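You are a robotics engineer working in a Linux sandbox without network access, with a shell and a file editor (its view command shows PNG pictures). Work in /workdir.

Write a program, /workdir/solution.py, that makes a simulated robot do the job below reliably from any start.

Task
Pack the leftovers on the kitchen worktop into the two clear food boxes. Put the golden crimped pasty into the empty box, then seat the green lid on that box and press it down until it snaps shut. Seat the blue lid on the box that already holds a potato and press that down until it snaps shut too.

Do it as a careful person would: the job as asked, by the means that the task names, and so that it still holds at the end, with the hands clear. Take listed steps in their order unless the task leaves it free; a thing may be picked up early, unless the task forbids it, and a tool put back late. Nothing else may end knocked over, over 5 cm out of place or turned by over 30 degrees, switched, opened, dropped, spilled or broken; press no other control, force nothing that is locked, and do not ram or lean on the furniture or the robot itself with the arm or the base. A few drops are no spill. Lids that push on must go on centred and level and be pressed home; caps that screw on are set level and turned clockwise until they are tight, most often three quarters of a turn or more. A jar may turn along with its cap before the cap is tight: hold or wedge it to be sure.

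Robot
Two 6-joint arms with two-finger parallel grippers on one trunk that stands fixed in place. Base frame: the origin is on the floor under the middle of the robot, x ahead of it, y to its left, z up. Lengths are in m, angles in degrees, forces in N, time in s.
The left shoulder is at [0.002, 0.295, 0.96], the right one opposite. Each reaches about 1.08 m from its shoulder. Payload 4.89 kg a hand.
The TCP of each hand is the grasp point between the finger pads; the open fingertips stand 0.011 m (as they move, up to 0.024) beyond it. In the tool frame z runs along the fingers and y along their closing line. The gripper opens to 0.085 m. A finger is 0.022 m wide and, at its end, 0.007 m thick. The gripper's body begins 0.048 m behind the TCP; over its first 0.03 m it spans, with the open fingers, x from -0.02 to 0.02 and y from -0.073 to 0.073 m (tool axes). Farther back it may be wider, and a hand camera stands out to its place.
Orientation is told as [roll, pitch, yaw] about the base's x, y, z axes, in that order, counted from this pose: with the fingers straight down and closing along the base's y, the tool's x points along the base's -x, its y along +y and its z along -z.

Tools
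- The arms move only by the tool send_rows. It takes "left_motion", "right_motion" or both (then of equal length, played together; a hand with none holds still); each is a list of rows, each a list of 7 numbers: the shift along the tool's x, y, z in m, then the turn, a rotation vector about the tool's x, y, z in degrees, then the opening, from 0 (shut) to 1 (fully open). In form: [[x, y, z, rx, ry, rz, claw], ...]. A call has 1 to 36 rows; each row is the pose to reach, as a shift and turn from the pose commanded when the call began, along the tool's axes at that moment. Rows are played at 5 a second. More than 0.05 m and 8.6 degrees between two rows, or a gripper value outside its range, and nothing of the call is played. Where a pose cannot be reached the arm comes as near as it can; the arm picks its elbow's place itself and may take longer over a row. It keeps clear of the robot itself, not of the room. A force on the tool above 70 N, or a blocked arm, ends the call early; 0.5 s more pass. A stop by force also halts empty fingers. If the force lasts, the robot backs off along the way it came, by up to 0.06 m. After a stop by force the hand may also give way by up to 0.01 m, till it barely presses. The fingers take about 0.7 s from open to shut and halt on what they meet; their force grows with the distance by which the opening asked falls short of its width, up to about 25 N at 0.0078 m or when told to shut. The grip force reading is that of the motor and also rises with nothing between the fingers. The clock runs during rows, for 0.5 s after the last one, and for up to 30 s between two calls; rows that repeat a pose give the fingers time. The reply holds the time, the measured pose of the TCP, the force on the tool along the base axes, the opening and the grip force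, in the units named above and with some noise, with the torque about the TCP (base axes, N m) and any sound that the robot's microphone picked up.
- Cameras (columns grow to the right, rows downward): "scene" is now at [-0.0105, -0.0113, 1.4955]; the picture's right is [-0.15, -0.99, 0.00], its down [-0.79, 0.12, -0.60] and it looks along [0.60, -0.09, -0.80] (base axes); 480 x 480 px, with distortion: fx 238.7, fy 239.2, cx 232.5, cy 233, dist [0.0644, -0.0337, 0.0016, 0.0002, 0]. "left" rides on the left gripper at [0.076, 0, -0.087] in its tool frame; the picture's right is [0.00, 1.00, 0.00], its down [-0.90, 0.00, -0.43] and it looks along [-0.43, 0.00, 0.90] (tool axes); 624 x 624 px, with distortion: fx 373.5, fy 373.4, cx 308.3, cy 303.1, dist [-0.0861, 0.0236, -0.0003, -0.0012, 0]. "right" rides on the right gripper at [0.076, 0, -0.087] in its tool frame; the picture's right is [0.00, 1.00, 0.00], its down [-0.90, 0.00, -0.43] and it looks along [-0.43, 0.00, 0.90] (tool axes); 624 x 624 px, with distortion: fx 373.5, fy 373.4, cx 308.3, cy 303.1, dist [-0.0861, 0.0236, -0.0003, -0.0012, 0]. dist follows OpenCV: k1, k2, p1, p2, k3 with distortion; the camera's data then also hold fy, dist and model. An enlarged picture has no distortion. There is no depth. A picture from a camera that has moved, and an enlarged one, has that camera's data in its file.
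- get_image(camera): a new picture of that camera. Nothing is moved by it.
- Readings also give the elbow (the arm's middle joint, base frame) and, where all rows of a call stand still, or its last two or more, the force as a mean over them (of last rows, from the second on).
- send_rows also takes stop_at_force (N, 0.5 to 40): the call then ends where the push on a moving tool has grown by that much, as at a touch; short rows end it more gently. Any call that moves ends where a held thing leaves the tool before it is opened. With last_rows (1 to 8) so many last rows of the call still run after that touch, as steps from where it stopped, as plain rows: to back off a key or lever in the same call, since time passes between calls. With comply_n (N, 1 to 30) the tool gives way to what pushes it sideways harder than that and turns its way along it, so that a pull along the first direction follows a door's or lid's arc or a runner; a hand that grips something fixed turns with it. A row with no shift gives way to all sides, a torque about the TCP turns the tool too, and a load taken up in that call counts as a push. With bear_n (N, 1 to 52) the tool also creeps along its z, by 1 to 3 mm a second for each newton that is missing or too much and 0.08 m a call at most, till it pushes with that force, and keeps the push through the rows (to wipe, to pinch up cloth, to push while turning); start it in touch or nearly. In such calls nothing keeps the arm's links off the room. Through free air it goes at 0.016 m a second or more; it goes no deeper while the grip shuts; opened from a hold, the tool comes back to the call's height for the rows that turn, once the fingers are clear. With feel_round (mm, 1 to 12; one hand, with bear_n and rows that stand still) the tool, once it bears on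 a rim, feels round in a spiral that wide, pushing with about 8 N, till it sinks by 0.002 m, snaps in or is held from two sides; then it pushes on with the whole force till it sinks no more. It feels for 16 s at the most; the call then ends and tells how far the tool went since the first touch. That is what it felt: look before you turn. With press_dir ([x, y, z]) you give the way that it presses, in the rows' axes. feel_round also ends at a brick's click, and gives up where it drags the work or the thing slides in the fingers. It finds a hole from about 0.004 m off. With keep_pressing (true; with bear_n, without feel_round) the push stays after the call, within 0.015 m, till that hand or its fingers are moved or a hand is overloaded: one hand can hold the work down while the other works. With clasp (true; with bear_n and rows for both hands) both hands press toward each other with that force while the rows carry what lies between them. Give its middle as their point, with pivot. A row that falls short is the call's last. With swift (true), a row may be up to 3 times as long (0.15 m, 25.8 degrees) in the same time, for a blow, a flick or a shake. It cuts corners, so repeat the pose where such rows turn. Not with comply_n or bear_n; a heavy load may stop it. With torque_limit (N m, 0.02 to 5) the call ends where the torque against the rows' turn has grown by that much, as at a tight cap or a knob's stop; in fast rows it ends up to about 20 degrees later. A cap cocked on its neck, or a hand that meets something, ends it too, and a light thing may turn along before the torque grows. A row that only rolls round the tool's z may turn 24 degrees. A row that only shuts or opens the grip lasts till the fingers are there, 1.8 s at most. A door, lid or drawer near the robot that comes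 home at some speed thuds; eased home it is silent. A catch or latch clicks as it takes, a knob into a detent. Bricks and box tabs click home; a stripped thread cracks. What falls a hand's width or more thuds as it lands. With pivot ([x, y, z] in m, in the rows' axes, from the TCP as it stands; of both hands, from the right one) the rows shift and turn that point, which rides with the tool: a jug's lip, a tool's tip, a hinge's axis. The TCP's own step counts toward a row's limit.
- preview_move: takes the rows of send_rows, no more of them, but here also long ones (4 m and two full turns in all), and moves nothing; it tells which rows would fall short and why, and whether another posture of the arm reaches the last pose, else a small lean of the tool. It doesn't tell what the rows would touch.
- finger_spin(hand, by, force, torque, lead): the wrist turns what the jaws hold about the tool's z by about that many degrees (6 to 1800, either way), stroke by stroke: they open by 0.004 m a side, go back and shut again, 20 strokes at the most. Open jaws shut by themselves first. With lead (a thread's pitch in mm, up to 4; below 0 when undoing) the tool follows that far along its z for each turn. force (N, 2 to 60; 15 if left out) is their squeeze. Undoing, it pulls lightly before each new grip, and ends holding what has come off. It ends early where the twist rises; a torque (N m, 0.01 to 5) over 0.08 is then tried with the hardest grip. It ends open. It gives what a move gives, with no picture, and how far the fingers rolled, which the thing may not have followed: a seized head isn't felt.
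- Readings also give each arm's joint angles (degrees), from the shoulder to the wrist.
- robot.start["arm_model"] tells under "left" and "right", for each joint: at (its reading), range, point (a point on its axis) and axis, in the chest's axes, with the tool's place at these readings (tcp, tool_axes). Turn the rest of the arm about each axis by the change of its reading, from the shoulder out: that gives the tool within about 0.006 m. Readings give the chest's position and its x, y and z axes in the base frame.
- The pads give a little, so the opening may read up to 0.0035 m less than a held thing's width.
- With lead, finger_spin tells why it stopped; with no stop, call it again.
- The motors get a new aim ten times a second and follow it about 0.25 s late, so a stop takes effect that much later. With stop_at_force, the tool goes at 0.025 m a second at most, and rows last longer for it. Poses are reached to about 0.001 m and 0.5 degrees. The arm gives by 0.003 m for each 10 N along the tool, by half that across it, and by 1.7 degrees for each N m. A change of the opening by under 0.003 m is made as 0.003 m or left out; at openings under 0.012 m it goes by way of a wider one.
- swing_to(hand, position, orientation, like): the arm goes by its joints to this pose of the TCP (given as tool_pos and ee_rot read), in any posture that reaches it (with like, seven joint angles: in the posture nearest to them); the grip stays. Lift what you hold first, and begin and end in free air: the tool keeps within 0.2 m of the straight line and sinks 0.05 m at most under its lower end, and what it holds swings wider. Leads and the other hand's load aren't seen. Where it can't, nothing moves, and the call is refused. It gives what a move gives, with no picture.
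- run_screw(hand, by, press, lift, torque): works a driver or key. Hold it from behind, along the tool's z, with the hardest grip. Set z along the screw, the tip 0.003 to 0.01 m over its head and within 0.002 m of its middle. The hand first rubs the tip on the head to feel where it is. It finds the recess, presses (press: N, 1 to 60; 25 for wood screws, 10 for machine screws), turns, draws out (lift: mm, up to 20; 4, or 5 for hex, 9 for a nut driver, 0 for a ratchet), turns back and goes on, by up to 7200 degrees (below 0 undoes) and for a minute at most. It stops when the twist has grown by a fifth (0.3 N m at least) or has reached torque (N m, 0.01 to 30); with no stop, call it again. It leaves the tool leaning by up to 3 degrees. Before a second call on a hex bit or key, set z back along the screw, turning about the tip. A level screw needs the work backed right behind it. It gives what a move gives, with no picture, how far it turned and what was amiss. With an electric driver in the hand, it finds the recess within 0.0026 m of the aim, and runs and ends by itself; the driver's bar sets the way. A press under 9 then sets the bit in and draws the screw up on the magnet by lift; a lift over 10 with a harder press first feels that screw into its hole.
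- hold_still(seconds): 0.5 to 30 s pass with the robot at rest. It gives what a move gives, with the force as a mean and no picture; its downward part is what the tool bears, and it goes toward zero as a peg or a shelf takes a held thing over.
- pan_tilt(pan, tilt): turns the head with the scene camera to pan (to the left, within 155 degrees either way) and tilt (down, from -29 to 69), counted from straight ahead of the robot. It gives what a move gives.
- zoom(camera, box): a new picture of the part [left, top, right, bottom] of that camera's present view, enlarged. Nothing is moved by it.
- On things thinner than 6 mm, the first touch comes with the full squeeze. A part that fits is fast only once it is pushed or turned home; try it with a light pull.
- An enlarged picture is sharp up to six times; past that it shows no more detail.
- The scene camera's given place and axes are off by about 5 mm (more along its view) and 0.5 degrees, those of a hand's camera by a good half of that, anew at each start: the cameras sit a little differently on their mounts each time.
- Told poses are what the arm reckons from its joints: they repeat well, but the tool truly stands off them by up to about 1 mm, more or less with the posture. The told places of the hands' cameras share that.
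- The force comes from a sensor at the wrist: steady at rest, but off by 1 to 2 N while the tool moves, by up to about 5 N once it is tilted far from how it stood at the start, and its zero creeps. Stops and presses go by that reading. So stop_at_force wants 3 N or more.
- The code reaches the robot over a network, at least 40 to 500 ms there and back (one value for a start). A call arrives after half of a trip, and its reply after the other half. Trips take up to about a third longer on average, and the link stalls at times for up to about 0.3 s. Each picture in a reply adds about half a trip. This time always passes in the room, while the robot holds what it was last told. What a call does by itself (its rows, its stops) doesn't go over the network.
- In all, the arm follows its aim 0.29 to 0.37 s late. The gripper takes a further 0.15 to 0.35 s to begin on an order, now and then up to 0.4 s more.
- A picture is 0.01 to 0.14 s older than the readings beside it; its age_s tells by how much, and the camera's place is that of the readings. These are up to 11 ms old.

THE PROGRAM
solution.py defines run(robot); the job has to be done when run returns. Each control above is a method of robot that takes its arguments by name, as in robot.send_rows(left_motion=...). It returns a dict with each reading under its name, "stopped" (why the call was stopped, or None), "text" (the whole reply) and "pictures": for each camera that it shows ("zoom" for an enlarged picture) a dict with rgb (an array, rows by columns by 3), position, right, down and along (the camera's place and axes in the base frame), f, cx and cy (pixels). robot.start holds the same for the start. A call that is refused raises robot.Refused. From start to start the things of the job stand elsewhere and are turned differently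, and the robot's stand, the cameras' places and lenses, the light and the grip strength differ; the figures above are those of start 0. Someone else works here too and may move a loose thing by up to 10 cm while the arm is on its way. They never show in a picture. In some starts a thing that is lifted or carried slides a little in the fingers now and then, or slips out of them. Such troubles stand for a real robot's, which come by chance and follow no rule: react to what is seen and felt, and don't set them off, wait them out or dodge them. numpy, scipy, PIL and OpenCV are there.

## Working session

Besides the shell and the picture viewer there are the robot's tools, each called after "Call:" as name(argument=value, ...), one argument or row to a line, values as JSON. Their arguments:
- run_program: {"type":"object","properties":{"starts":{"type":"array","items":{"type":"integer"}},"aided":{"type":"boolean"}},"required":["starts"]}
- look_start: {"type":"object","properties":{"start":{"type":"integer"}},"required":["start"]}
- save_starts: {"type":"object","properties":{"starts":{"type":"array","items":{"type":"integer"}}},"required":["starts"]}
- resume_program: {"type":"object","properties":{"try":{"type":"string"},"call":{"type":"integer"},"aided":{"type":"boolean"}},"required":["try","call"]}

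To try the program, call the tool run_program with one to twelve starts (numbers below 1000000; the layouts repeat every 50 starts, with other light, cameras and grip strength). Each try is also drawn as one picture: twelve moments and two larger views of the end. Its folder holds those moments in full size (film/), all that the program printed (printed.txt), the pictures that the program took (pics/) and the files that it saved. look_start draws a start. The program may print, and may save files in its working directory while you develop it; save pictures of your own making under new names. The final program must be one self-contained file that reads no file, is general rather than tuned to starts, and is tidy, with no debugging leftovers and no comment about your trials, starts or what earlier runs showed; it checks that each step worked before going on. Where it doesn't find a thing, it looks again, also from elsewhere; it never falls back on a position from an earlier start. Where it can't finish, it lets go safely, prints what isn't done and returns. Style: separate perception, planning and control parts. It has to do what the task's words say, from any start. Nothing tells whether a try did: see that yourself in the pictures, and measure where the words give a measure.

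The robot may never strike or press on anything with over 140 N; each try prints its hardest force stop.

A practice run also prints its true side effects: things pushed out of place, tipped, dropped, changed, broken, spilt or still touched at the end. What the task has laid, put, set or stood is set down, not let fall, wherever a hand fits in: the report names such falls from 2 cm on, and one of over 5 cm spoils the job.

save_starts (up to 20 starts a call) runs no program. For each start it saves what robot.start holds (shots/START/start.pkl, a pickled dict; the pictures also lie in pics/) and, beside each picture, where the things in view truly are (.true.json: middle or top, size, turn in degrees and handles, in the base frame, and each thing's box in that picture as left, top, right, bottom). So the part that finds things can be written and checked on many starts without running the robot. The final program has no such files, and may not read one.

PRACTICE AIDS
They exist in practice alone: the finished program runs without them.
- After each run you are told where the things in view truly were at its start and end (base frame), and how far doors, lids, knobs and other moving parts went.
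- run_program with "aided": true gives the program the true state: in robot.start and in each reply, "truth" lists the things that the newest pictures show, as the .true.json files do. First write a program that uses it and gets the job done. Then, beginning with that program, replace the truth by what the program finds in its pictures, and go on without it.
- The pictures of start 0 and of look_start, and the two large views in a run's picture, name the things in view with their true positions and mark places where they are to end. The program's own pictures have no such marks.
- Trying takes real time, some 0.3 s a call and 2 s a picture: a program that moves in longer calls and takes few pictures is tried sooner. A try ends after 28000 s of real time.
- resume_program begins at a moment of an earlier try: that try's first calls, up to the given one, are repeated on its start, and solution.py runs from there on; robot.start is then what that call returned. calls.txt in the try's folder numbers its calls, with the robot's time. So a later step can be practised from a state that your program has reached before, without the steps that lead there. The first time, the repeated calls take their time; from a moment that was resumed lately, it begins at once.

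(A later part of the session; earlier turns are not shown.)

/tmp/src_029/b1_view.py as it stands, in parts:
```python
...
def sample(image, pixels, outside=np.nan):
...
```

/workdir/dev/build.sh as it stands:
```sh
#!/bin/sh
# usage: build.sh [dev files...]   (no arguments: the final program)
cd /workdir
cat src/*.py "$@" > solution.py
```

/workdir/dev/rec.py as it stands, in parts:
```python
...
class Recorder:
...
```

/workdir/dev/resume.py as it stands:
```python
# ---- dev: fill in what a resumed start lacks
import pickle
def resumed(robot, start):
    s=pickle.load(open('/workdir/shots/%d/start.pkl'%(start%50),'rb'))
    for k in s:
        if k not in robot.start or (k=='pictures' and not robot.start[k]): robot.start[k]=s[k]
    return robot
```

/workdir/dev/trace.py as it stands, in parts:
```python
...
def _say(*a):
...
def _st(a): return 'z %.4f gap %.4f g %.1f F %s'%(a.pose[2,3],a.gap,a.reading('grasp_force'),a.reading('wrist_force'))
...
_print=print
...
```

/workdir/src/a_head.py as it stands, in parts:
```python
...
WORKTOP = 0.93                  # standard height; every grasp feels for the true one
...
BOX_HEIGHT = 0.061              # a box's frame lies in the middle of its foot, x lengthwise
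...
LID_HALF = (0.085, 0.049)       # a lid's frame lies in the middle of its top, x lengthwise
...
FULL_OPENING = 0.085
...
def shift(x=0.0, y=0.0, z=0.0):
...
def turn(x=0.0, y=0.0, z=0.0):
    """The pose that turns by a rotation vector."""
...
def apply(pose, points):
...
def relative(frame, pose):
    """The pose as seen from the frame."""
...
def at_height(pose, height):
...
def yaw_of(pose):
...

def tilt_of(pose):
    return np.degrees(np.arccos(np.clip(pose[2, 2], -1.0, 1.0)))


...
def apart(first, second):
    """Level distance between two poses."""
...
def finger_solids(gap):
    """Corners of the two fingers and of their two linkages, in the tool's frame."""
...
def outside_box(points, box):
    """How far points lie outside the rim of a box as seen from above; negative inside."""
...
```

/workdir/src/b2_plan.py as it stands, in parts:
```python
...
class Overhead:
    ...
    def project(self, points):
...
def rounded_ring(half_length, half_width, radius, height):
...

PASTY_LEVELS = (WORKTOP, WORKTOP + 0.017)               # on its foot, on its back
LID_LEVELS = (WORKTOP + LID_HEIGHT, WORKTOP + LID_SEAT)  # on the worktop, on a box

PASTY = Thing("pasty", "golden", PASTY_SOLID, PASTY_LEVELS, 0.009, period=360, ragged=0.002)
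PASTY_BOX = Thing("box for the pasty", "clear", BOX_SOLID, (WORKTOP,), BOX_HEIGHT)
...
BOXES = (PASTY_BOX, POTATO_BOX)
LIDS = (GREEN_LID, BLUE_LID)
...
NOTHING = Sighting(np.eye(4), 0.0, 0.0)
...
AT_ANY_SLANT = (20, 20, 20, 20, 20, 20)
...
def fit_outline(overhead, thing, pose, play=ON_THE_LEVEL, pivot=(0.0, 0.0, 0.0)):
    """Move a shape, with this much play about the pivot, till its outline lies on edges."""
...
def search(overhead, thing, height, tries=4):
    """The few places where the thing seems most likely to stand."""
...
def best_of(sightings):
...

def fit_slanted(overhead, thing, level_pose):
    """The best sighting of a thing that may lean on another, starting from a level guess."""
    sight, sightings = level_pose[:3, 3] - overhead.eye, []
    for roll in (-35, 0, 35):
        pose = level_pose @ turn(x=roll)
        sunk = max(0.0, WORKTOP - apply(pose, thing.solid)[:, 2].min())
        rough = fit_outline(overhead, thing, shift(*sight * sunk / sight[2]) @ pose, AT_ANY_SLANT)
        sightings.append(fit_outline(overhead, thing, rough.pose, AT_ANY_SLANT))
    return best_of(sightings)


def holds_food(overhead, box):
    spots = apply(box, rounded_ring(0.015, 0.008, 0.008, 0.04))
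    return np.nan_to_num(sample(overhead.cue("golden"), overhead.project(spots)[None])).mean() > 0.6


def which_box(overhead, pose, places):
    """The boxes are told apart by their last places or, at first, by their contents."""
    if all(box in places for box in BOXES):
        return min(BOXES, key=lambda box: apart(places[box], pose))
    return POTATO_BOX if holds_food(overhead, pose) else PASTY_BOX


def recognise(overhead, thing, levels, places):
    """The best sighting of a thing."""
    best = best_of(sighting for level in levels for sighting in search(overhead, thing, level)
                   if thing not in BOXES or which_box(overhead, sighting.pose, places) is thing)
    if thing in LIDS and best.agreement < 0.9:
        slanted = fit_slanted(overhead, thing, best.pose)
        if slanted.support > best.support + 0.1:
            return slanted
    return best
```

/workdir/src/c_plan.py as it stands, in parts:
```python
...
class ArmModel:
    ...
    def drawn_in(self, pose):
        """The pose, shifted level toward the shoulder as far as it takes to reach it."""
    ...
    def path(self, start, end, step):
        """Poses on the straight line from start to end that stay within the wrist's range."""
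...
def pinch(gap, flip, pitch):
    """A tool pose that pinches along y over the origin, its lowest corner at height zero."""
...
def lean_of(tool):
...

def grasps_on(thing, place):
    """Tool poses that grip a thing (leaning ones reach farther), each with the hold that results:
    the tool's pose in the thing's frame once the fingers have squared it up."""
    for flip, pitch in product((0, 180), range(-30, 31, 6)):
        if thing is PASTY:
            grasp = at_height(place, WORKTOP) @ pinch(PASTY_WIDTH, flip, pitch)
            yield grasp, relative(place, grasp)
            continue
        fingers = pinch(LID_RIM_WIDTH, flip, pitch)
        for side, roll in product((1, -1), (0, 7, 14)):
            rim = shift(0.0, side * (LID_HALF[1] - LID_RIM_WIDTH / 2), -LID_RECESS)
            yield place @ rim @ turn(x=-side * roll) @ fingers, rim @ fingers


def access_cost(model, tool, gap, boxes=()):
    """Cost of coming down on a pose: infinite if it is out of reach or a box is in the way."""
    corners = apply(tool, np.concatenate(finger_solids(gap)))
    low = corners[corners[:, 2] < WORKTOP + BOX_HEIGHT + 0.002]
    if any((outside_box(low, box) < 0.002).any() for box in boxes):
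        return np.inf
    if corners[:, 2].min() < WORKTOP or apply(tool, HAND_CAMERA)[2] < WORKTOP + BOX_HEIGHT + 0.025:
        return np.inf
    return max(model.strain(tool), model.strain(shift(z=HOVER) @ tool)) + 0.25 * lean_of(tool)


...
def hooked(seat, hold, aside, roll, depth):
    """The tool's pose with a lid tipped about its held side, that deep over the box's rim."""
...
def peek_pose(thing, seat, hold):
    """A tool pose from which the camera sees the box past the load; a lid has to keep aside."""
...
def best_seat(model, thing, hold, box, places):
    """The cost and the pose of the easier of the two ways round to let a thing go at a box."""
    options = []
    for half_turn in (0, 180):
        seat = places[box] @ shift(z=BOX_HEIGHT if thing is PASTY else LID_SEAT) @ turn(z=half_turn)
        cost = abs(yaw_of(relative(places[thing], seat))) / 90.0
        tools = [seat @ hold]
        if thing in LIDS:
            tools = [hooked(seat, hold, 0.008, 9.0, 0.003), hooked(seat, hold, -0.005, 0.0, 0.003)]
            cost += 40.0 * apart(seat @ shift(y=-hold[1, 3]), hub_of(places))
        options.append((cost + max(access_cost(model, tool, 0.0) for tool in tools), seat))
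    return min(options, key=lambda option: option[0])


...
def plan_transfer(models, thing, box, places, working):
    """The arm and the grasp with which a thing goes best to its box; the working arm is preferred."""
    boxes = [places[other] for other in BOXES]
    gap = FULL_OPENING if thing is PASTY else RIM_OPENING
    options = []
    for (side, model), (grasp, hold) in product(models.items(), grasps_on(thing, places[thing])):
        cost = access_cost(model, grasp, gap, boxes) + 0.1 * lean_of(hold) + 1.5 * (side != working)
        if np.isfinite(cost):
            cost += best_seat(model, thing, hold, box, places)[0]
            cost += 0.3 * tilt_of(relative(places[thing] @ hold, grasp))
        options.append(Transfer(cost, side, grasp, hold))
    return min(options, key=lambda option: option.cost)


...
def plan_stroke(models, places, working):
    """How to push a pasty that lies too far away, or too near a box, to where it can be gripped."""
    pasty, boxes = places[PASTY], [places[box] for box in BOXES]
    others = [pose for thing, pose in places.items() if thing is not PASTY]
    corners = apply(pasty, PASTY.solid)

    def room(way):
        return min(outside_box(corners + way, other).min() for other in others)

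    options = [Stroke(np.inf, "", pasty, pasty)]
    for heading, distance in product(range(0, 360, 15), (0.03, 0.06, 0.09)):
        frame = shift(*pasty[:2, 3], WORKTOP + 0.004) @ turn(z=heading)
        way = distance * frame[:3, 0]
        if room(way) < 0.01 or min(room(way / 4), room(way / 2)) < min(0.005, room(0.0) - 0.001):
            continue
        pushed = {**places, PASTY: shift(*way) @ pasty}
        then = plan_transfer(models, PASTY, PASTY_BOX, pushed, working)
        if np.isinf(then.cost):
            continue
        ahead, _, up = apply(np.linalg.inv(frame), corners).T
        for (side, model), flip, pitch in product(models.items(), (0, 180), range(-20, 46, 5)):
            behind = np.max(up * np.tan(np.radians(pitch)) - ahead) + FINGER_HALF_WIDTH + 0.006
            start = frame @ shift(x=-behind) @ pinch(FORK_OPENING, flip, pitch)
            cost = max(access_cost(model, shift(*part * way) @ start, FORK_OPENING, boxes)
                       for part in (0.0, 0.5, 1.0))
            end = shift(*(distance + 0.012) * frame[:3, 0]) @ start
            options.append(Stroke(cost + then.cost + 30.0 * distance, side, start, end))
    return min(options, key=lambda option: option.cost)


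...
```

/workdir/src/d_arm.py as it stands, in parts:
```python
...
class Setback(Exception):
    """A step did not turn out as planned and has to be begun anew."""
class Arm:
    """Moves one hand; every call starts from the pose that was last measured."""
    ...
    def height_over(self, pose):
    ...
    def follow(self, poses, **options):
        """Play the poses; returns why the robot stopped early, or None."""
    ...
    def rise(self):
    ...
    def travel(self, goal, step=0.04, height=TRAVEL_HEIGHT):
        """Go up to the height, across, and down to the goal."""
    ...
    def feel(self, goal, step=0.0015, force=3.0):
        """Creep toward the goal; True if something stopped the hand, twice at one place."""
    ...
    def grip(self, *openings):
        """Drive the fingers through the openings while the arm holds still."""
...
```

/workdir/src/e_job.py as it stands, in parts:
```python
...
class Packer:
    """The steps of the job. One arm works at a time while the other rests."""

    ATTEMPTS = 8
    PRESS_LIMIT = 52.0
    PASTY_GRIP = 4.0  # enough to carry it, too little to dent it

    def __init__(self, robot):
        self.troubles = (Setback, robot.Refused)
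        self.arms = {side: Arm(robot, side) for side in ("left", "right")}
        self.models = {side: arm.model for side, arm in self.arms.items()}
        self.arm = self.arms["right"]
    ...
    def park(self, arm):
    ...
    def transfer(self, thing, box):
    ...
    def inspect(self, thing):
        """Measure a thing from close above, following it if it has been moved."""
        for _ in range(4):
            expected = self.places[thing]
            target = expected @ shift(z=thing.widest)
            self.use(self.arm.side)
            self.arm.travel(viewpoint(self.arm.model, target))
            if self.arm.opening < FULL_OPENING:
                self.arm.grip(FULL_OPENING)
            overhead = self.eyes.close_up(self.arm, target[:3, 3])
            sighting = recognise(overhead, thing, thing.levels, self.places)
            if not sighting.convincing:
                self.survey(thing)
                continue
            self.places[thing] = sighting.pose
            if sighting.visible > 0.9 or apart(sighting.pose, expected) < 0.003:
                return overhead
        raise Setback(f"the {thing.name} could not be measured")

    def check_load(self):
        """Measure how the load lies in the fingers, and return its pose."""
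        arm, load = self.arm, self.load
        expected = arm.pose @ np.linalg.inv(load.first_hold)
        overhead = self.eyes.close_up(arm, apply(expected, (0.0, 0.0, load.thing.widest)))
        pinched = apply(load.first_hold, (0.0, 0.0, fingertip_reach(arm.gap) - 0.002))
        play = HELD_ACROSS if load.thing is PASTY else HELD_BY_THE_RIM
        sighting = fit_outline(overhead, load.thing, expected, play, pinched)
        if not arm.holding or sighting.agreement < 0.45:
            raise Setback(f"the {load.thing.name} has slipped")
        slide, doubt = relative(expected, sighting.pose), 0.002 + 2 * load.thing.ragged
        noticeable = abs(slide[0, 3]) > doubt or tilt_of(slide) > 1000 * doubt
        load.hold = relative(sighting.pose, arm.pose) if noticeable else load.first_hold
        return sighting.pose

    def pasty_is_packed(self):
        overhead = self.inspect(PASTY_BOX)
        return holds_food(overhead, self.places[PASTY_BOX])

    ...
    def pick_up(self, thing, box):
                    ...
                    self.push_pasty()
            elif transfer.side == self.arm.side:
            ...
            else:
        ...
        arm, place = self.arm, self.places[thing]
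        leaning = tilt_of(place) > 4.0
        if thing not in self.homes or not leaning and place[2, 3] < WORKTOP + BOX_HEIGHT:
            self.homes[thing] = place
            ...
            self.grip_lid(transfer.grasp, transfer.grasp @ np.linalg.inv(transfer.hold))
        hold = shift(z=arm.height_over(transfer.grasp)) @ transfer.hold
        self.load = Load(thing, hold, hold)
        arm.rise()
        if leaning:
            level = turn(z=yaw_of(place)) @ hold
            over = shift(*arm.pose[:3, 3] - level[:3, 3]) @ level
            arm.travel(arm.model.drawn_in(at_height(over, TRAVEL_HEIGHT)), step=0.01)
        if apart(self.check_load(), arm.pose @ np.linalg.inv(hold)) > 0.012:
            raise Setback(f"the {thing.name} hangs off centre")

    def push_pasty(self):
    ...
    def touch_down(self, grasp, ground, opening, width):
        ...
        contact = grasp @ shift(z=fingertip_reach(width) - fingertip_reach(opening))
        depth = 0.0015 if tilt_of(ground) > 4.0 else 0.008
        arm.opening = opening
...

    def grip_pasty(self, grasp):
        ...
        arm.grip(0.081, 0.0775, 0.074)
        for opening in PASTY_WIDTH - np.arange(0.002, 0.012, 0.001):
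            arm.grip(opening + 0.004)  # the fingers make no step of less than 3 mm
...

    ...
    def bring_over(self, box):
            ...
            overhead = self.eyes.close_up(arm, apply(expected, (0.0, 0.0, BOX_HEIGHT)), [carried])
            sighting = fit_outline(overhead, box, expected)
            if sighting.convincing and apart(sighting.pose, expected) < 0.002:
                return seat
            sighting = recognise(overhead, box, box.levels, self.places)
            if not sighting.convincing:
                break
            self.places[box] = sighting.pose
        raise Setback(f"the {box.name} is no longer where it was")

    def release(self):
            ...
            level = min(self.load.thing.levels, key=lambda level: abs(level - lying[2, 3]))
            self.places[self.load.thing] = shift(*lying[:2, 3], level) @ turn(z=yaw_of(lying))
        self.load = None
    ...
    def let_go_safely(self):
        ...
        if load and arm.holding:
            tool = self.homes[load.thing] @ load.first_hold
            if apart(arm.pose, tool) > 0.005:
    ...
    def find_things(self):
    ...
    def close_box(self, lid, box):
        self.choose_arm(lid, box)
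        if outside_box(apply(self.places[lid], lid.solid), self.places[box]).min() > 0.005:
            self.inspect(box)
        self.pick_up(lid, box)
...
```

View /workdir/view/m.png

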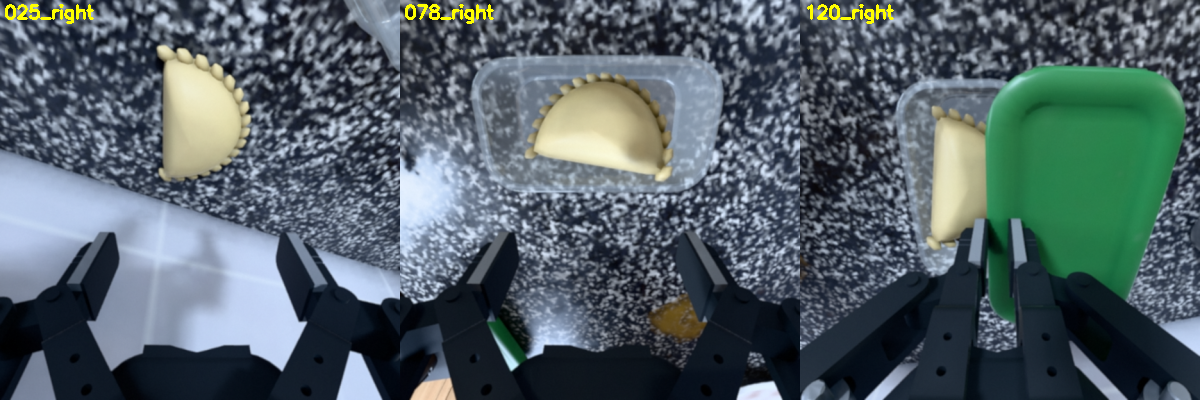

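```bash
cd /workdir && python3 - <<'EOF'
p='src/a_head.py'; s=open(p).read()
s=s.replace('''def tilt_of(pose):''','''def levelled(pose):
    """The level pose at the same place whose x points the same way."""
    return shift(*pose[:3, 3]) @ turn(z=np.degrees(np.arctan2(pose[1, 0], pose[0, 0])))


def tilt_of(pose):''')
open(p,'w').write(s)

p='src/b2_plan.py'; s=open(p).read()
s=s.replace('''PASTY_LEVELS = (WORKTOP, WORKTOP + 0.017)               # on its foot, on its back
''','')
s=s.replace("PASTY_SOLID, PASTY_LEVELS, 0.009","PASTY_SOLID, (WORKTOP,), 0.009")
i=s.index('def fit_slanted')
s=s[:i]+'''def fit_slanted(overhead, thing, level_pose):
    """The best sighting of a thing that may lean on another, starting from a level guess."""
    def sunk(pose):
        return max(0.0, WORKTOP - apply(pose, thing.solid)[:, 2].min())

    sight, sightings = level_pose[:3, 3] - overhead.eye, []
    slants = [turn(x=-40), turn(), turn(x=40)] + [turn(y=180)] * (thing is PASTY)
    for pose in level_pose @ slants:
        pose = shift(*sight * sunk(pose) / sight[2]) @ pose
        rough = fit_outline(overhead, thing, pose, AT_ANY_SLANT)
        sighting = fit_outline(overhead, thing, rough.pose, AT_ANY_SLANT)
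        sighting.support -= 0.01 * sunk(sighting.pose) / overhead.scale
        sightings.append(sighting)
    return best_of(sightings)


def food_in(overhead, box):
    """How strongly golden the middle of a box looks: food reads over 1, a stain below it less."""
    spots = overhead.project(apply(box, rounded_ring(0.015, 0.008, 0.008, 0.04)))
    red, _, blue = np.nan_to_num(sample(overhead.rgb, spots[None])).mean(axis=(0, 1))
    return (red - blue) / 0.3


def recognise_box(overhead, box, places):
    """The boxes are told apart by their last places or, at first, by their contents."""
    sightings = search(overhead, box, WORKTOP)
    if box in places:
        return best_of(sighting for sighting in sightings
                       if box is min(BOXES, key=lambda other: apart(places[other], sighting.pose)))
    first = best_of(sightings)
    second = best_of(sighting for sighting in sightings if apart(sighting.pose, first.pose) > 0.08)
    pair = sorted((first, second), key=lambda sighting: food_in(overhead, sighting.pose))
    return pair[BOXES.index(box)] if second.support > 0.5 else NOTHING


def recognise(overhead, thing, levels, places):
    """The best sighting of a thing, slanted only where that fits clearly better."""
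    if thing in BOXES:
        return recognise_box(overhead, thing, places)
    level = best_of(sighting for height in levels for sighting in search(overhead, thing, height))
    slanted = fit_slanted(overhead, thing, level.pose) if level.agreement < 0.85 else NOTHING
    return slanted if slanted.support > level.support + 0.1 else level


'''
open(p,'w').write(s)

p='src/c_plan.py'; s=open(p).read()
s=s.replace('''def grasps_on(''','''def footprint(pasty):
    """The level frame on the worktop under the middle of the pasty, however it lies."""
    frame = at_height(levelled(pasty), WORKTOP)
    corners = apply(relative(frame, pasty), PASTY.solid)[:, :2]
    return frame @ shift(*(corners.min(axis=0) + corners.max(axis=0)) / 2)


def grasps_on(''')
s=s.replace("grasp = at_height(place, WORKTOP) @ pinch","grasp = footprint(place) @ pinch")
s=s.replace('''        cost = abs(yaw_of(relative(places[thing], seat))) / 90.0
        tools = [seat @ hold]
        if thing in LIDS:
''','''        cost = abs(yaw_of(relative(levelled(places[thing]), seat))) / 90.0
        if thing is PASTY:
            seat = seat @ relative(footprint(places[PASTY]), places[PASTY])
            tools = [seat @ hold]
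        else:
''')
s=s.replace('''def access_cost(model, tool, gap, boxes=()):
    """Cost of coming down on a pose: infinite if it is out of reach or a box is in the way."""
    corners = apply(tool, np.concatenate(finger_solids(gap)))
    low = corners[corners[:, 2] < WORKTOP + BOX_HEIGHT + 0.002]
    if any((outside_box(low, box) < 0.002).any() for box in boxes):
        return np.inf
''','''def obstacles(places, thing):
    """The tops of the boxes and lids around a thing."""
    return [at_height(levelled(pose), apply(pose, other.solid)[:, 2].max() + 0.0035)
            for other, pose in places.items() if other not in (thing, PASTY)]


def access_cost(model, tool, gap, tops=()):
    """Cost of coming down on a pose: infinite if it is out of reach or a top is in the way."""
    corners = apply(tool, np.concatenate(finger_solids(gap)))
    if any((outside_box(corners[corners[:, 2] < top[2, 3]], top) < 0.004).any() for top in tops):
        return np.inf
''')
s=s.replace('''    boxes = [places[other] for other in BOXES]
    gap =''','''    tops = obstacles(places, thing)
    gap =''')
s=s.replace("cost = access_cost(model, grasp, gap, boxes) + 0.1 * lean_of(hold) + 1.5 * (side != working)","cost = access_cost(model, grasp, gap, tops) + 1.5 * (side != working)")
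s=s.replace("cost += 0.3 * tilt_of(relative(places[thing] @ hold, grasp))","cost += 2.0 * tilt_of(relative(places[thing] @ hold, grasp))")
s=s.replace("options.append((cost + max(access_cost(model, tool, 0.0) for tool in tools), seat))","cost += max(access_cost(model, tool, 0.0) + 0.1 * lean_of(tool) for tool in tools)\n        options.append((cost, seat))")
s=s.replace('''    pasty, boxes = places[PASTY], [places[box] for box in BOXES]
    others = [pose for thing, pose in places.items() if thing is not PASTY]
''','''    pasty, tops = places[PASTY], obstacles(places, PASTY)
''')
s=s.replace("outside_box(corners + way, other).min() for other in others","outside_box(corners + way, top).min() for top in tops")
s=s.replace("FORK_OPENING, boxes)","FORK_OPENING, tops)")
s=s.replace("frame = shift(*pasty[:2, 3], WORKTOP + 0.004)","frame = shift(*footprint(pasty)[:2, 3], WORKTOP + 0.004)")
open(p,'w').write(s)

p='src/e_job.py'; s=open(p).read()
s=s.replace("ATTEMPTS = 8","ATTEMPTS = 12")
s=s.replace("target = expected @ shift(z=thing.widest)","target = levelled(expected @ shift(z=thing.widest))")
s=s.replace("return holds_food(overhead, self.places[PASTY_BOX])","return PASTY in self.homes and food_in(overhead, self.places[PASTY_BOX]) > 1.0")
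s=s.replace('''        leaning = tilt_of(place) > 4.0
''','''        leaning = thing in LIDS and tilt_of(place) > 4.0
''')
s=s.replace('''        hold = shift(z=arm.height_over(transfer.grasp)) @ transfer.hold
''','''        hold = transfer.hold @ relative(transfer.grasp, at_height(transfer.grasp, arm.pose[2, 3]))
''')
s=s.replace('''            level = turn(z=yaw_of(place)) @ hold
''','''            level = levelled(place) @ hold
''')
s=s.replace('''        if apart(self.check_load(), arm.pose @ np.linalg.inv(hold)) > 0.012:
            raise Setback(f"the {thing.name} hangs off centre")
''','''        self.check_load()
''')
s=s.replace('''        load.hold = relative(sighting.pose, arm.pose) if noticeable else load.first_hold
''','''        load.hold = relative(sighting.pose, arm.pose) if noticeable else load.first_hold
        if abs(slide[0, 3]) > 0.012 or tilt_of(slide) > 2500 * doubt:
            raise Setback(f"the {load.thing.name} hangs askew")
''')
s=s.replace("depth = 0.0015 if","depth = 0.0005 if")
s=s.replace("np.arange(0.002, 0.012, 0.001)","np.arange(0.002, 0.018, 0.001)")
s=s.replace('''            sighting = fit_outline(overhead, box, expected)
            if sighting.convincing and apart(sighting.pose, expected) < 0.002:
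                return seat
            sighting = recognise(overhead, box, box.levels, self.places)
            if not sighting.convincing:
                break
''','''            sighting = fit_outline(overhead, box, expected)
            if not sighting.convincing:
                sighting = recognise_box(overhead, box, self.places)
            if not sighting.convincing:
                break
            if apart(sighting.pose, expected) < 0.002:
                return seat
''')
s=s.replace("shift(*lying[:2, 3], level) @ turn(z=yaw_of(lying))","at_height(levelled(lying), level)")
s=s.replace("tool = self.homes[load.thing] @ load.first_hold","tool = self.homes[load.thing] @ load.hold")
s=s.replace('''        if outside_box(apply(self.places[lid], lid.solid), self.places[box]).min() > 0.005:
''','''        if outside_box(self.places[lid][None, :3, 3], self.places[box])[0] > LID_HALF[1]:
''')
open(p,'w').write(s)
EOF
cat > dev/e8.py <<'EOF'


# ---- dev: practise recovery by opening the fingers on the way
DROPS={'golden':3,'green':2,'blue':2}
_travel=Arm.travel; _bring=Packer.bring_over
def bring(self,box):
    arm,load=self.arm,self.load; c=load.thing.colour
    if LEFT[c]>0:
        LEFT[c]-=1
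        cost,seat=best_seat(arm.model,load.thing,load.first_hold,box,self.places)
        peek=arm.model.drawn_in(peek_pose(load.thing,seat,load.first_hold))
        way=arm.model.path(arm.model.drawn_in(at_height(arm.pose,peek[2,3])),peek,.005)
        if c!='golden': way+=arm.model.path(peek,hooked(seat,load.hold,.008,0,-.022),.005)
        d=np.array([outside_box((p@np.linalg.inv(load.hold))[None,:3,3],self.places[box])[0] for p in way])
        ok=np.where((d<.045)&((d>-.02)|(c!='golden')))[0]
        k=RNG.choice(ok); p=arm.model.drawn_in(way[k])
        arm.travel(p,step=.02,height=peek[2,3])
        arm.grip(arm.gap+.012)
        _say('DROP',c,'edge distance %.3f'%d[k])
        raise Setback('practice drop')
    return _bring(self,box)
Packer.bring_over=bring
_run2=run
def print(*a,**k):
    if 'file' in k: _print(*a,**k)
    else:
        _say('PRINT',*a)
        if a[0]=='Not done:': _print(*a)
def run(robot):
    global LEFT,RNG
    LEFT=dict(DROPS); RNG=np.random.default_rng(int(robot.start['pictures']['scene']['rgb'].sum()))
    _run2(robot)
EOF
cat > dev/sum.sh <<'EOF'
#!/bin/sh
# compact story of a run: drops, setbacks, first sighting after them
for r in "$@"; do echo "== $r"; awk '/DROP|Setback|Not done/{if($0!~/practice/)print; w=1; next} /DONE (push|pack|press)/{print; w=/push/} / see (pasty|green|blue).*TRUE/{if(w)print; w=0}' /workdir/runs/$r/trace.txt | sed -e 's/PRINT Setback: //; s/stopped in row//; s/; the commanded.*//; s/ \[[0-9.]*, [0-9.]*\]$//; s/\[[0-9.-]* [0-9.-]* \([0-9.]*\) y/[\1 y/' | cut -c1-130 | head -${N:-40}; done
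EOF
chmod +x dev/sum.sh; dev/build.sh dev/rec.py dev/trace.py dev/e8.py; python3 dev/lay.py | grep -e inf -e stroke | cut -c1-150
```

```text
   stroke right 40.67176751845225 40.00000000000001 Posture(heading=np.float64(-2.4341081339148207), spare=np.float64(0.015391017948192753), height=np
13 | l  inf l30/30 turn -30 z1.15 pk( 0.07 -0.18)| r 12.1 l 6/ 6 turn  -0 z1.21 pk( 0.13 -0.18)| l 58.9 l30/33 turn  -0 z1.13 pk( 0.07  0.00) 1.3s
   stroke left 6.010806271336527 0.0 Posture(heading=np.float64(-20.38874025887036), spare=np.float64(0.17320907788555984), height=np.float64(1.199215
19 | l  inf l30/30 turn   9 z1.18 pk( 0.07 -0.18)| l  9.2 l 0/ 0 turn   0 z1.22 pk( 0.01 -0.18)| l  9.8 l 0/ 0 turn   0 z1.22 pk( 0.07  0.00) 1.9s
   stroke left 16.99339945790923 25.000000000000004 Posture(heading=np.float64(-5.812267903062687), spare=np.float64(0.014451208316495379), height=np.
30 | l  inf l30/30 turn 103 z1.19 pk( 0.18 -0.29)| r 14.9 l 0/ 0 turn  66 z1.22 pk( 0.21 -0.23)| r 12.6 l 6/ 6 turn   0 z1.21 pk( 0.07  0.00) 1.7s
```

Call:
run_program(
  starts=[7,8,9,10],
  aided=true,
)

```text
start 7: the program ran to its end; ended at 491 s after 235 calls; force stops 0; side effects: none; picture: runs/035_start7/film.png
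truly, at the start (base frame, m): pasty middle [0.629, 0.164, 0.947], turned -34.0 degrees; food box middle [0.667, -0.043, 0.96], turned 6.0 degrees; food box middle [0.441, 0.135, 0.96], turned -90.0 degrees; lid middle [0.451, 0.305, 0.948], turned -90.0 degrees; baking potato middle [0.441, 0.135, 0.959], turned -90.0 degrees; baking potato middle [0.631, 0.355, 0.954], turned -90.0 degrees; lid middle [0.43, -0.205, 0.948], turned -90.0 degrees; pressure cooker lid catch middle [0.627, 0.615, 1.181], slid to 0.0 (shut 0.0, open 0.02); dial middle [0.811, 0.304, 0.978], turned to 0.0 degrees (shut 0.0, open 355.0); kitchen timer middle [0.811, 0.304, 0.947], turned -90.0 degrees; pressure cooker stop button middle [0.652, 0.599, 0.995], slid to -0.0 (shut 0.0, open 0.003); top north units drawer middle [0.603, 0.131, 0.805], slid to 0.0 (shut 0.0, open 0.475)
truly, at the end (base frame, m): pasty middle [0.662, -0.03, 0.962], turned 1.0 degrees; food box middle [0.663, -0.035, 0.96], turned 6.0 degrees; food box middle [0.445, 0.135, 0.96], turned -90.0 degrees; third cooker-side wall cupboard cupboard door middle [0.684, -0.222, 1.678], turned to 0.0 degrees (shut 0.0, open 94.0); second cooker-side wall cupboard cupboard door middle [0.685, 0.124, 1.678], turned to 0.0 degrees (shut 0.0, open 94.0)
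truly, parts that move: pressure cooker lid catch slides from 0 (shut) to 20 (open) mm: 0 at the start, 0 to 0 on the way, 0 at the end; dial turns from 0 (shut) to 355 (open) degrees: 0 at the start, 0 to 0 on the way, 0 at the end; pressure cooker stop button slides from 0 (shut) to 3 (open) mm: -0 at the start, -0 to -0 on the way, -0 at the end; top north units drawer slides from 0 (shut) to 475 (open) mm: 0 at the start, 0 to 0 on the way, 0 at the end; second cooker-side wall cupboard cupboard door turns from 0 (shut) to 94 (open) degrees: 0 at the start, 0 to 0 on the way, 0 at the end; third cooker-side wall cupboard cupboard door turns from 0 (shut) to 94 (open) degrees: 0 at the start, 0 to 0 on the way, 0 at the end; second north units drawer slides from 0 (shut) to 475 (open) mm: 0 at the start, 0 to 0 on the way, 0 at the end; third north units drawer slides from 0 (shut) to 475 (open) mm: 0 at the start, 0 to 0 on the way, 0 at the end

start 8: the program ran to its end; ended at 219 s after 98 calls; force stops 0; side effects: none; picture: runs/035_start8/film.png
truly, at the start (base frame, m): pasty middle [0.889, -0.242, 0.947], turned -114.0 degrees; food box middle [0.712, -0.218, 0.96], turned -7.0 degrees; food box middle [0.496, 0.035, 0.96], turned -96.0 degrees; lid middle [0.452, -0.302, 0.948], turned -96.0 degrees; baking potato middle [0.496, 0.035, 0.959], turned -96.0 degrees; saucepan lid middle [0.628, -0.519, 1.045], turned -156.0 degrees; lid middle [0.522, 0.203, 0.948], turned -96.0 degrees; saucepan middle [0.553, -0.553, 0.979], turned -156.0 degrees
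truly, at the end (base frame, m): pasty middle [0.818, -0.238, 0.966], turned -117.0 degrees; food box middle [0.698, -0.215, 0.96], turned -9.0 degrees; food box middle [0.496, 0.035, 0.96], turned -96.0 degrees; third cooker-side wall cupboard cupboard door middle [0.703, -0.344, 1.678], turned to 0.0 degrees (shut 0.0, open 94.0)
truly, parts that move: third cooker-side wall cupboard cupboard door turns from 0 (shut) to 94 (open) degrees: 0 at the start, 0 to 0 on the way, 0 at the end; top north units drawer slides from 0 (shut) to 475 (open) mm: 0 at the start, 0 to 0 on the way, 0 at the end; dial turns from 0 (shut) to 355 (open) degrees: 0 at the start, 0 to 0 on the way, 0 at the end; second north units drawer slides from 0 (shut) to 475 (open) mm: 0 at the start, 0 to 0 on the way, 0 at the end
Not done: put the pasty into the empty box
Not done: shut that box with the green lid
Not done: shut the other with the blue lid

start 9: the program ran to its end; ended at 189 s after 92 calls; force stops 0; side effects: none; picture: runs/035_start9/film.png
truly, at the start (base frame, m): pasty middle [0.728, -0.03, 0.947], turned -42.0 degrees; food box middle [0.571, -0.06, 0.96], turned -89.0 degrees; food box middle [0.498, 0.119, 0.96], turned -89.0 degrees; baking potato middle [0.498, 0.119, 0.959], turned -89.0 degrees; lid middle [0.494, -0.221, 0.948], turned -89.0 degrees; lid middle [0.505, 0.289, 0.948], turned -89.0 degrees
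truly, at the end (base frame, m): pasty middle [0.64, -0.037, 0.967], turned -73.0 degrees; food box middle [0.563, -0.06, 0.96], turned -87.0 degrees; food box middle [0.498, 0.119, 0.96], turned -89.0 degrees; third cooker-side wall cupboard cupboard door middle [0.748, -0.234, 1.678], turned to 0.0 degrees (shut 0.0, open 94.0)
truly, parts that move: third cooker-side wall cupboard cupboard door turns from 0 (shut) to 94 (open) degrees: 0 at the start, 0 to 0 on the way, 0 at the end; top north units drawer slides from 0 (shut) to 475 (open) mm: 0 at the start, 0 to 0 on the way, 0 at the end; dial turns from 0 (shut) to 355 (open) degrees: 0 at the start, 0 to 0 on the way, 0 at the end; second north units drawer slides from 0 (shut) to 475 (open) mm: 0 at the start, 0 to 0 on the way, 0 at the end
Not done: put the pasty into the empty box
Not done: shut that box with the green lid
Not done: shut the other with the blue lid

start 10: the program ran to its end; ended at 250 s after 97 calls; force stops 0; side effects: none; picture: runs/035_start10/film.png
truly, at the start (base frame, m): pasty middle [0.709, 0.126, 0.947], turned 25.0 degrees; food box middle [0.775, -0.117, 0.96], turned -65.0 degrees; food box middle [0.518, 0.136, 0.96], turned -86.0 degrees; baking potato middle [0.518, 0.136, 0.959], turned -86.0 degrees; lid middle [0.529, -0.204, 0.948], turned -86.0 degrees; lid middle [0.517, 0.306, 0.948], turned -86.0 degrees
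truly, at the end (base frame, m): pasty middle [0.775, -0.015, 0.947], turned -28.0 degrees; food box middle [0.778, -0.127, 0.96], turned -67.0 degrees; food box middle [0.518, 0.136, 0.96], turned -86.0 degrees
truly, parts that move: top north units drawer slides from 0 (shut) to 475 (open) mm: 0 at the start, 0 to 0 on the way, 0 at the end; dial turns from 0 (shut) to 355 (open) degrees: 0 at the start, 0 to 0 on the way, 0 at the end; second north units drawer slides from 0 (shut) to 475 (open) mm: 0 at the start, 0 to 0 on the way, 0 at the end; third north units drawer slides from 0 (shut) to 475 (open) mm: 0 at the start, 0 to 0 on the way, 0 at the end
Not done: put the pasty into the empty box
Not done: shut that box with the green lid
Not done: shut the other with the blue lid
```

```bash
cd /workdir && dev/sum.sh 035_start7; N=7 dev/sum.sh 035_start8 035_start9 035_start10; python3 dev/montage.py view/m.png 3 400 $(for s in 8 9 10; do ls runs/035_start$s/pics/*t.png | tail -1; done)
```

```text
== 035_start7
[34] DROP golden edge distance 0.008
[51] see pasty 0.56/0.61 [0.9300 y-165.8 t0.0] TRUE [0.658, 0.078, 0.946] y19.0 t174
[69] DROP golden edge distance -0.019
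[77] DONE pack_pasty right lean 0
[93] DROP green edge distance 0.010
[97] see green lid 1.00/1.00 [0.9758 y7.3 t41.7] TRUE [0.654, 0.036, 0.969] y-173.0 t43
[109] DROP green edge distance 0.010
[113] see green lid 0.97/1.00 [0.9772 y6.5 t46.3] TRUE [0.656, 0.023, 0.972] y-174.0 t47
[152] DONE press_lid right lean 1
[169] DROP blue edge distance 0.015
[173] see blue lid 1.00/1.00 [0.9764 y94.3 t44.5] TRUE [0.509, 0.142, 0.971] y-86.0 t45
[189] DROP blue edge distance 0.033
[193] see blue lid 0.98/1.00 [0.9749 y97.7 t43.0] TRUE [0.512, 0.151, 0.97] y-82.0 t43
[233] DONE press_lid left lean 1
== 035_start8
[39] DROP golden edge distance 0.038
[46] see pasty 0.93/1.00 [0.9628 y-132.8 t60.8] TRUE [0.818, -0.238, 0.966] y-117.0 t51
[46] the pasty can neither be gripped nor pushed where it lies
[51] see pasty 0.93/1.00 [0.9627 y-135.0 t62.2] TRUE [0.818, -0.238, 0.966] y-117.0 t51
[51] the pasty can neither be gripped nor pushed where it lies
[56] see pasty 0.92/1.00 [0.9619 y-134.9 t62.0] TRUE [0.818, -0.238, 0.966] y-117.0 t51
[56] the pasty can neither be gripped nor pushed where it lies
== 035_start9
[33] DROP golden edge distance 0.040
[40] see pasty 0.88/1.00 [0.9637 y-53.1 t70.8] TRUE [0.64, -0.037, 0.967] y-73.0 t60
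[40] the pasty can neither be gripped nor pushed where it lies
[45] see pasty 0.87/1.00 [0.9616 y-55.7 t66.5] TRUE [0.64, -0.037, 0.967] y-73.0 t60
[45] the pasty can neither be gripped nor pushed where it lies
[50] see pasty 0.85/1.00 [0.9614 y-55.7 t66.6] TRUE [0.64, -0.037, 0.967] y-73.0 t60
[50] the pasty can neither be gripped nor pushed where it lies
== 035_start10
[23] the fingers did not come down where they should
[29] see pasty 0.91/1.00 [0.9300 y26.9 t0.0] TRUE [0.681, 0.06, 0.947] y27.0 t0
[43] DROP golden edge distance 0.011
[50] see pasty 0.72/1.00 [0.9300 y-27.6 t0.0] TRUE [0.775, -0.015, 0.947] y-28.0 t0
[50] the pasty can neither be gripped nor pushed where it lies
[55] see pasty 0.92/1.00 [0.9300 y-27.5 t0.0] TRUE [0.775, -0.015, 0.947] y-28.0 t0
[55] the pasty can neither be gripped nor pushed where it lies
```

View /workdir/view/m.png

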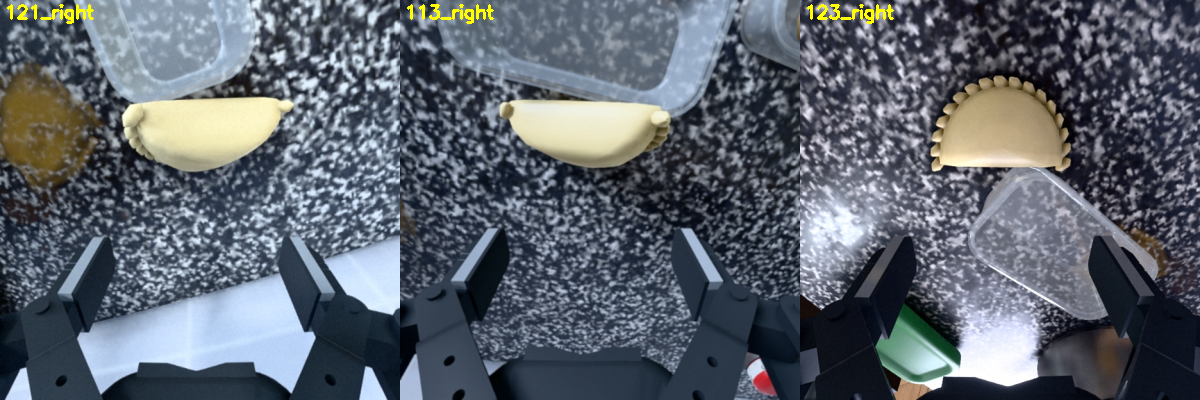

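```bash
cd /workdir
cat > dev/e9.py <<'EOF'


def run(robot):
    global R
    R=Recorder(resumed(robot,9)); P=Packer(R)
    P.arm.grip(FULL_OPENING); P.arm.rise()
    P.places={PASTY:shift(.65,-.05,.93)}; P.park(P.arm); P.places={}
    P.find_things(); P.inspect(PASTY_BOX); P.inspect(PASTY); arm=P.arm
    pasty=P.places[PASTY]; corners=apply(pasty,PASTY.solid); f=footprint(pasty)
    f=max((f@turn(z=a) for a in(90,-90)),key=lambda f:outside_box(apply(f,[(.03,0,0)]),P.places[PASTY_BOX])[0])
    start=min((at_height(f,corners[:,2].max())@shift(x=-.005)@pinch(0.,fl,0) for fl in(0,180)),key=arm.model.strain)
    arm.grip(0.); arm.travel(shift(z=.015)@start); arm.feel(shift(z=-.025)@start)
    print(_st(arm),start[2,3])
    arm.follow(arm.model.path(arm.pose,shift(*.05*f[:3,0])@arm.pose,.003),bear_n=3)
    print(arm.reply['text'][:100],_st(arm),arm.reply['stopped'])
    arm.rise(); P.inspect(PASTY); P.inspect(PASTY_BOX); print(P.transfer(PASTY,PASTY_BOX).cost,[(t['centre'],t['yaw'],t['tilt']) for t in R.truth if t['name'] in('pasty','food box')])
EOF
dev/build.sh dev/rec.py dev/trace.py dev/resume.py dev/e9.py; sed -n 32,34p runs/035_start9/calls.txt
```

```text
32 70.1 s send_rows
33 72.5 s send_rows
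34 74.8 s send_rows
```

Call:
resume_program(
  try="035_start9",
  call=33,
  aided=true,
)

```text
start 9: the program ran to its end; ended at 151 s after 35 calls; force stops 0; side effects: none; picture: runs/036_start9/film.png
truly, at the start (base frame, m): pasty middle [0.728, -0.03, 0.947], turned -42.0 degrees; food box middle [0.571, -0.06, 0.96], turned -89.0 degrees; food box middle [0.498, 0.119, 0.96], turned -89.0 degrees; baking potato middle [0.498, 0.119, 0.959], turned -89.0 degrees; lid middle [0.494, -0.221, 0.948], turned -89.0 degrees; lid middle [0.505, 0.289, 0.948], turned -89.0 degrees
truly, at the end (base frame, m): pasty middle [0.64, -0.036, 0.967], turned -73.0 degrees; food box middle [0.562, -0.06, 0.96], turned -87.0 degrees; food box middle [0.498, 0.119, 0.96], turned -89.0 degrees; lid middle [0.494, -0.221, 0.948], turned -89.0 degrees; baking potato middle [0.498, 0.119, 0.959], turned -89.0 degrees; top north units drawer middle [0.659, 0.118, 0.805], slid to 0.0 (shut 0.0, open 0.475); saucepan lid middle [0.694, -0.416, 1.045], turned -149.0 degrees; lid middle [0.505, 0.289, 0.948], turned -89.0 degrees; saucepan middle [0.623, -0.459, 0.979], turned -149.0 degrees; baking potato middle [0.684, 0.342, 0.954], turned -89.0 degrees; dial middle [0.865, 0.295, 0.978], turned to 0.0 degrees (shut 0.0, open 355.0); second north units drawer middle [0.659, 0.118, 0.655], slid to 0.0 (shut 0.0, open 0.475); kitchen timer middle [0.865, 0.295, 0.947], turned -89.0 degrees
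truly, parts that move: third cooker-side wall cupboard cupboard door turns from 0 (shut) to 94 (open) degrees: 0 at the start, 0 to 0 on the way, 0 at the end; top north units drawer slides from 0 (shut) to 475 (open) mm: 0 at the start, 0 to 0 on the way, 0 at the end; dial turns from 0 (shut) to 355 (open) degrees: 0 at the start, 0 to 0 on the way, 0 at the end; second north units drawer slides from 0 (shut) to 475 (open) mm: 0 at the start, 0 to 0 on the way, 0 at the end
z 1.0277 gap 0.0000 g 22.0 F [0.4 0.2 0.3] 1.0527792826910134
t: 140.3
left_tool_pos: [0.3699, 0.2104, 1.4402]
left_ee_rot: [0.0, 0.0, -0.1]
left_wrist_force: [-0 z 1.0111 gap 0.0000 g 21.6 F [ 0.6  0.4 -0.1] None
inf [([0.64, -0.036, 0.967], -73.0, 60), ([0.562, -0.06, 0.96], -87.0, 0), ([0.498, 0.119, 0.96], -89.0, 0)]
```

Call:
resume_program(
  try="035_start8",
  call=39,
  aided=true,
)

```text
start 8: the program crashed; ended at 255 s after 134 calls; force stops 0; side effects: none; picture: runs/037_start8/film.png
truly, at the start (base frame, m): pasty middle [0.889, -0.242, 0.947], turned -114.0 degrees; food box middle [0.712, -0.218, 0.96], turned -7.0 degrees; food box middle [0.496, 0.035, 0.96], turned -96.0 degrees; lid middle [0.452, -0.302, 0.948], turned -96.0 degrees; baking potato middle [0.496, 0.035, 0.959], turned -96.0 degrees; saucepan lid middle [0.628, -0.519, 1.045], turned -156.0 degrees; lid middle [0.522, 0.203, 0.948], turned -96.0 degrees; saucepan middle [0.553, -0.553, 0.979], turned -156.0 degrees
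truly, at the end (base frame, m): pasty middle [0.818, -0.238, 0.966], turned -117.0 degrees; food box middle [0.698, -0.215, 0.96], turned -9.0 degrees; food box middle [0.496, 0.035, 0.96], turned -96.0 degrees; third cooker-side wall cupboard cupboard door middle [0.703, -0.344, 1.678], turned to 0.0 degrees (shut 0.0, open 94.0)
truly, parts that move: third cooker-side wall cupboard cupboard door turns from 0 (shut) to 94 (open) degrees: 0 at the start, 0 to 0 on the way, 0 at the end; top north units drawer slides from 0 (shut) to 475 (open) mm: 0 at the start, 0 to 0 on the way, 0 at the end; dial turns from 0 (shut) to 355 (open) degrees: 0 at the start, 0 to 0 on the way, 0 at the end; second north units drawer slides from 0 (shut) to 475 (open) mm: 0 at the start, 0 to 0 on the way, 0 at the end; cooker front left knob turns from 180 (shut) to 0 (open) degrees: 180 at the start, 180 to 180 on the way, 180 at the end; pressure cooker stop button slides from 0 (shut) to 3 (open) mm: -0 at the start, -0 to -0 on the way, -0 at the end; pressure cooker lid catch slides from 0 (shut) to 20 (open) mm: 0 at the start, 0 to 0 on the way, 0 at the end; pressure cooker start button slides from 0 (shut) to 3 (open) mm: -0 at the start, -0 to -0 on the way, -0 at the end
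Traceback (most recent call last):
  File "solution.py", line 1318, in run
    P.find_things(); P.inspect(PASTY_BOX); P.inspect(PASTY); arm=P.arm
                                           ~~~~~~~~~^^^^^^^
  File "solution.py", line 982, in inspect
    raise Setback(f"the {thing.name} could not be measured")
<run_path>.Setback: the pasty could not be measured
```

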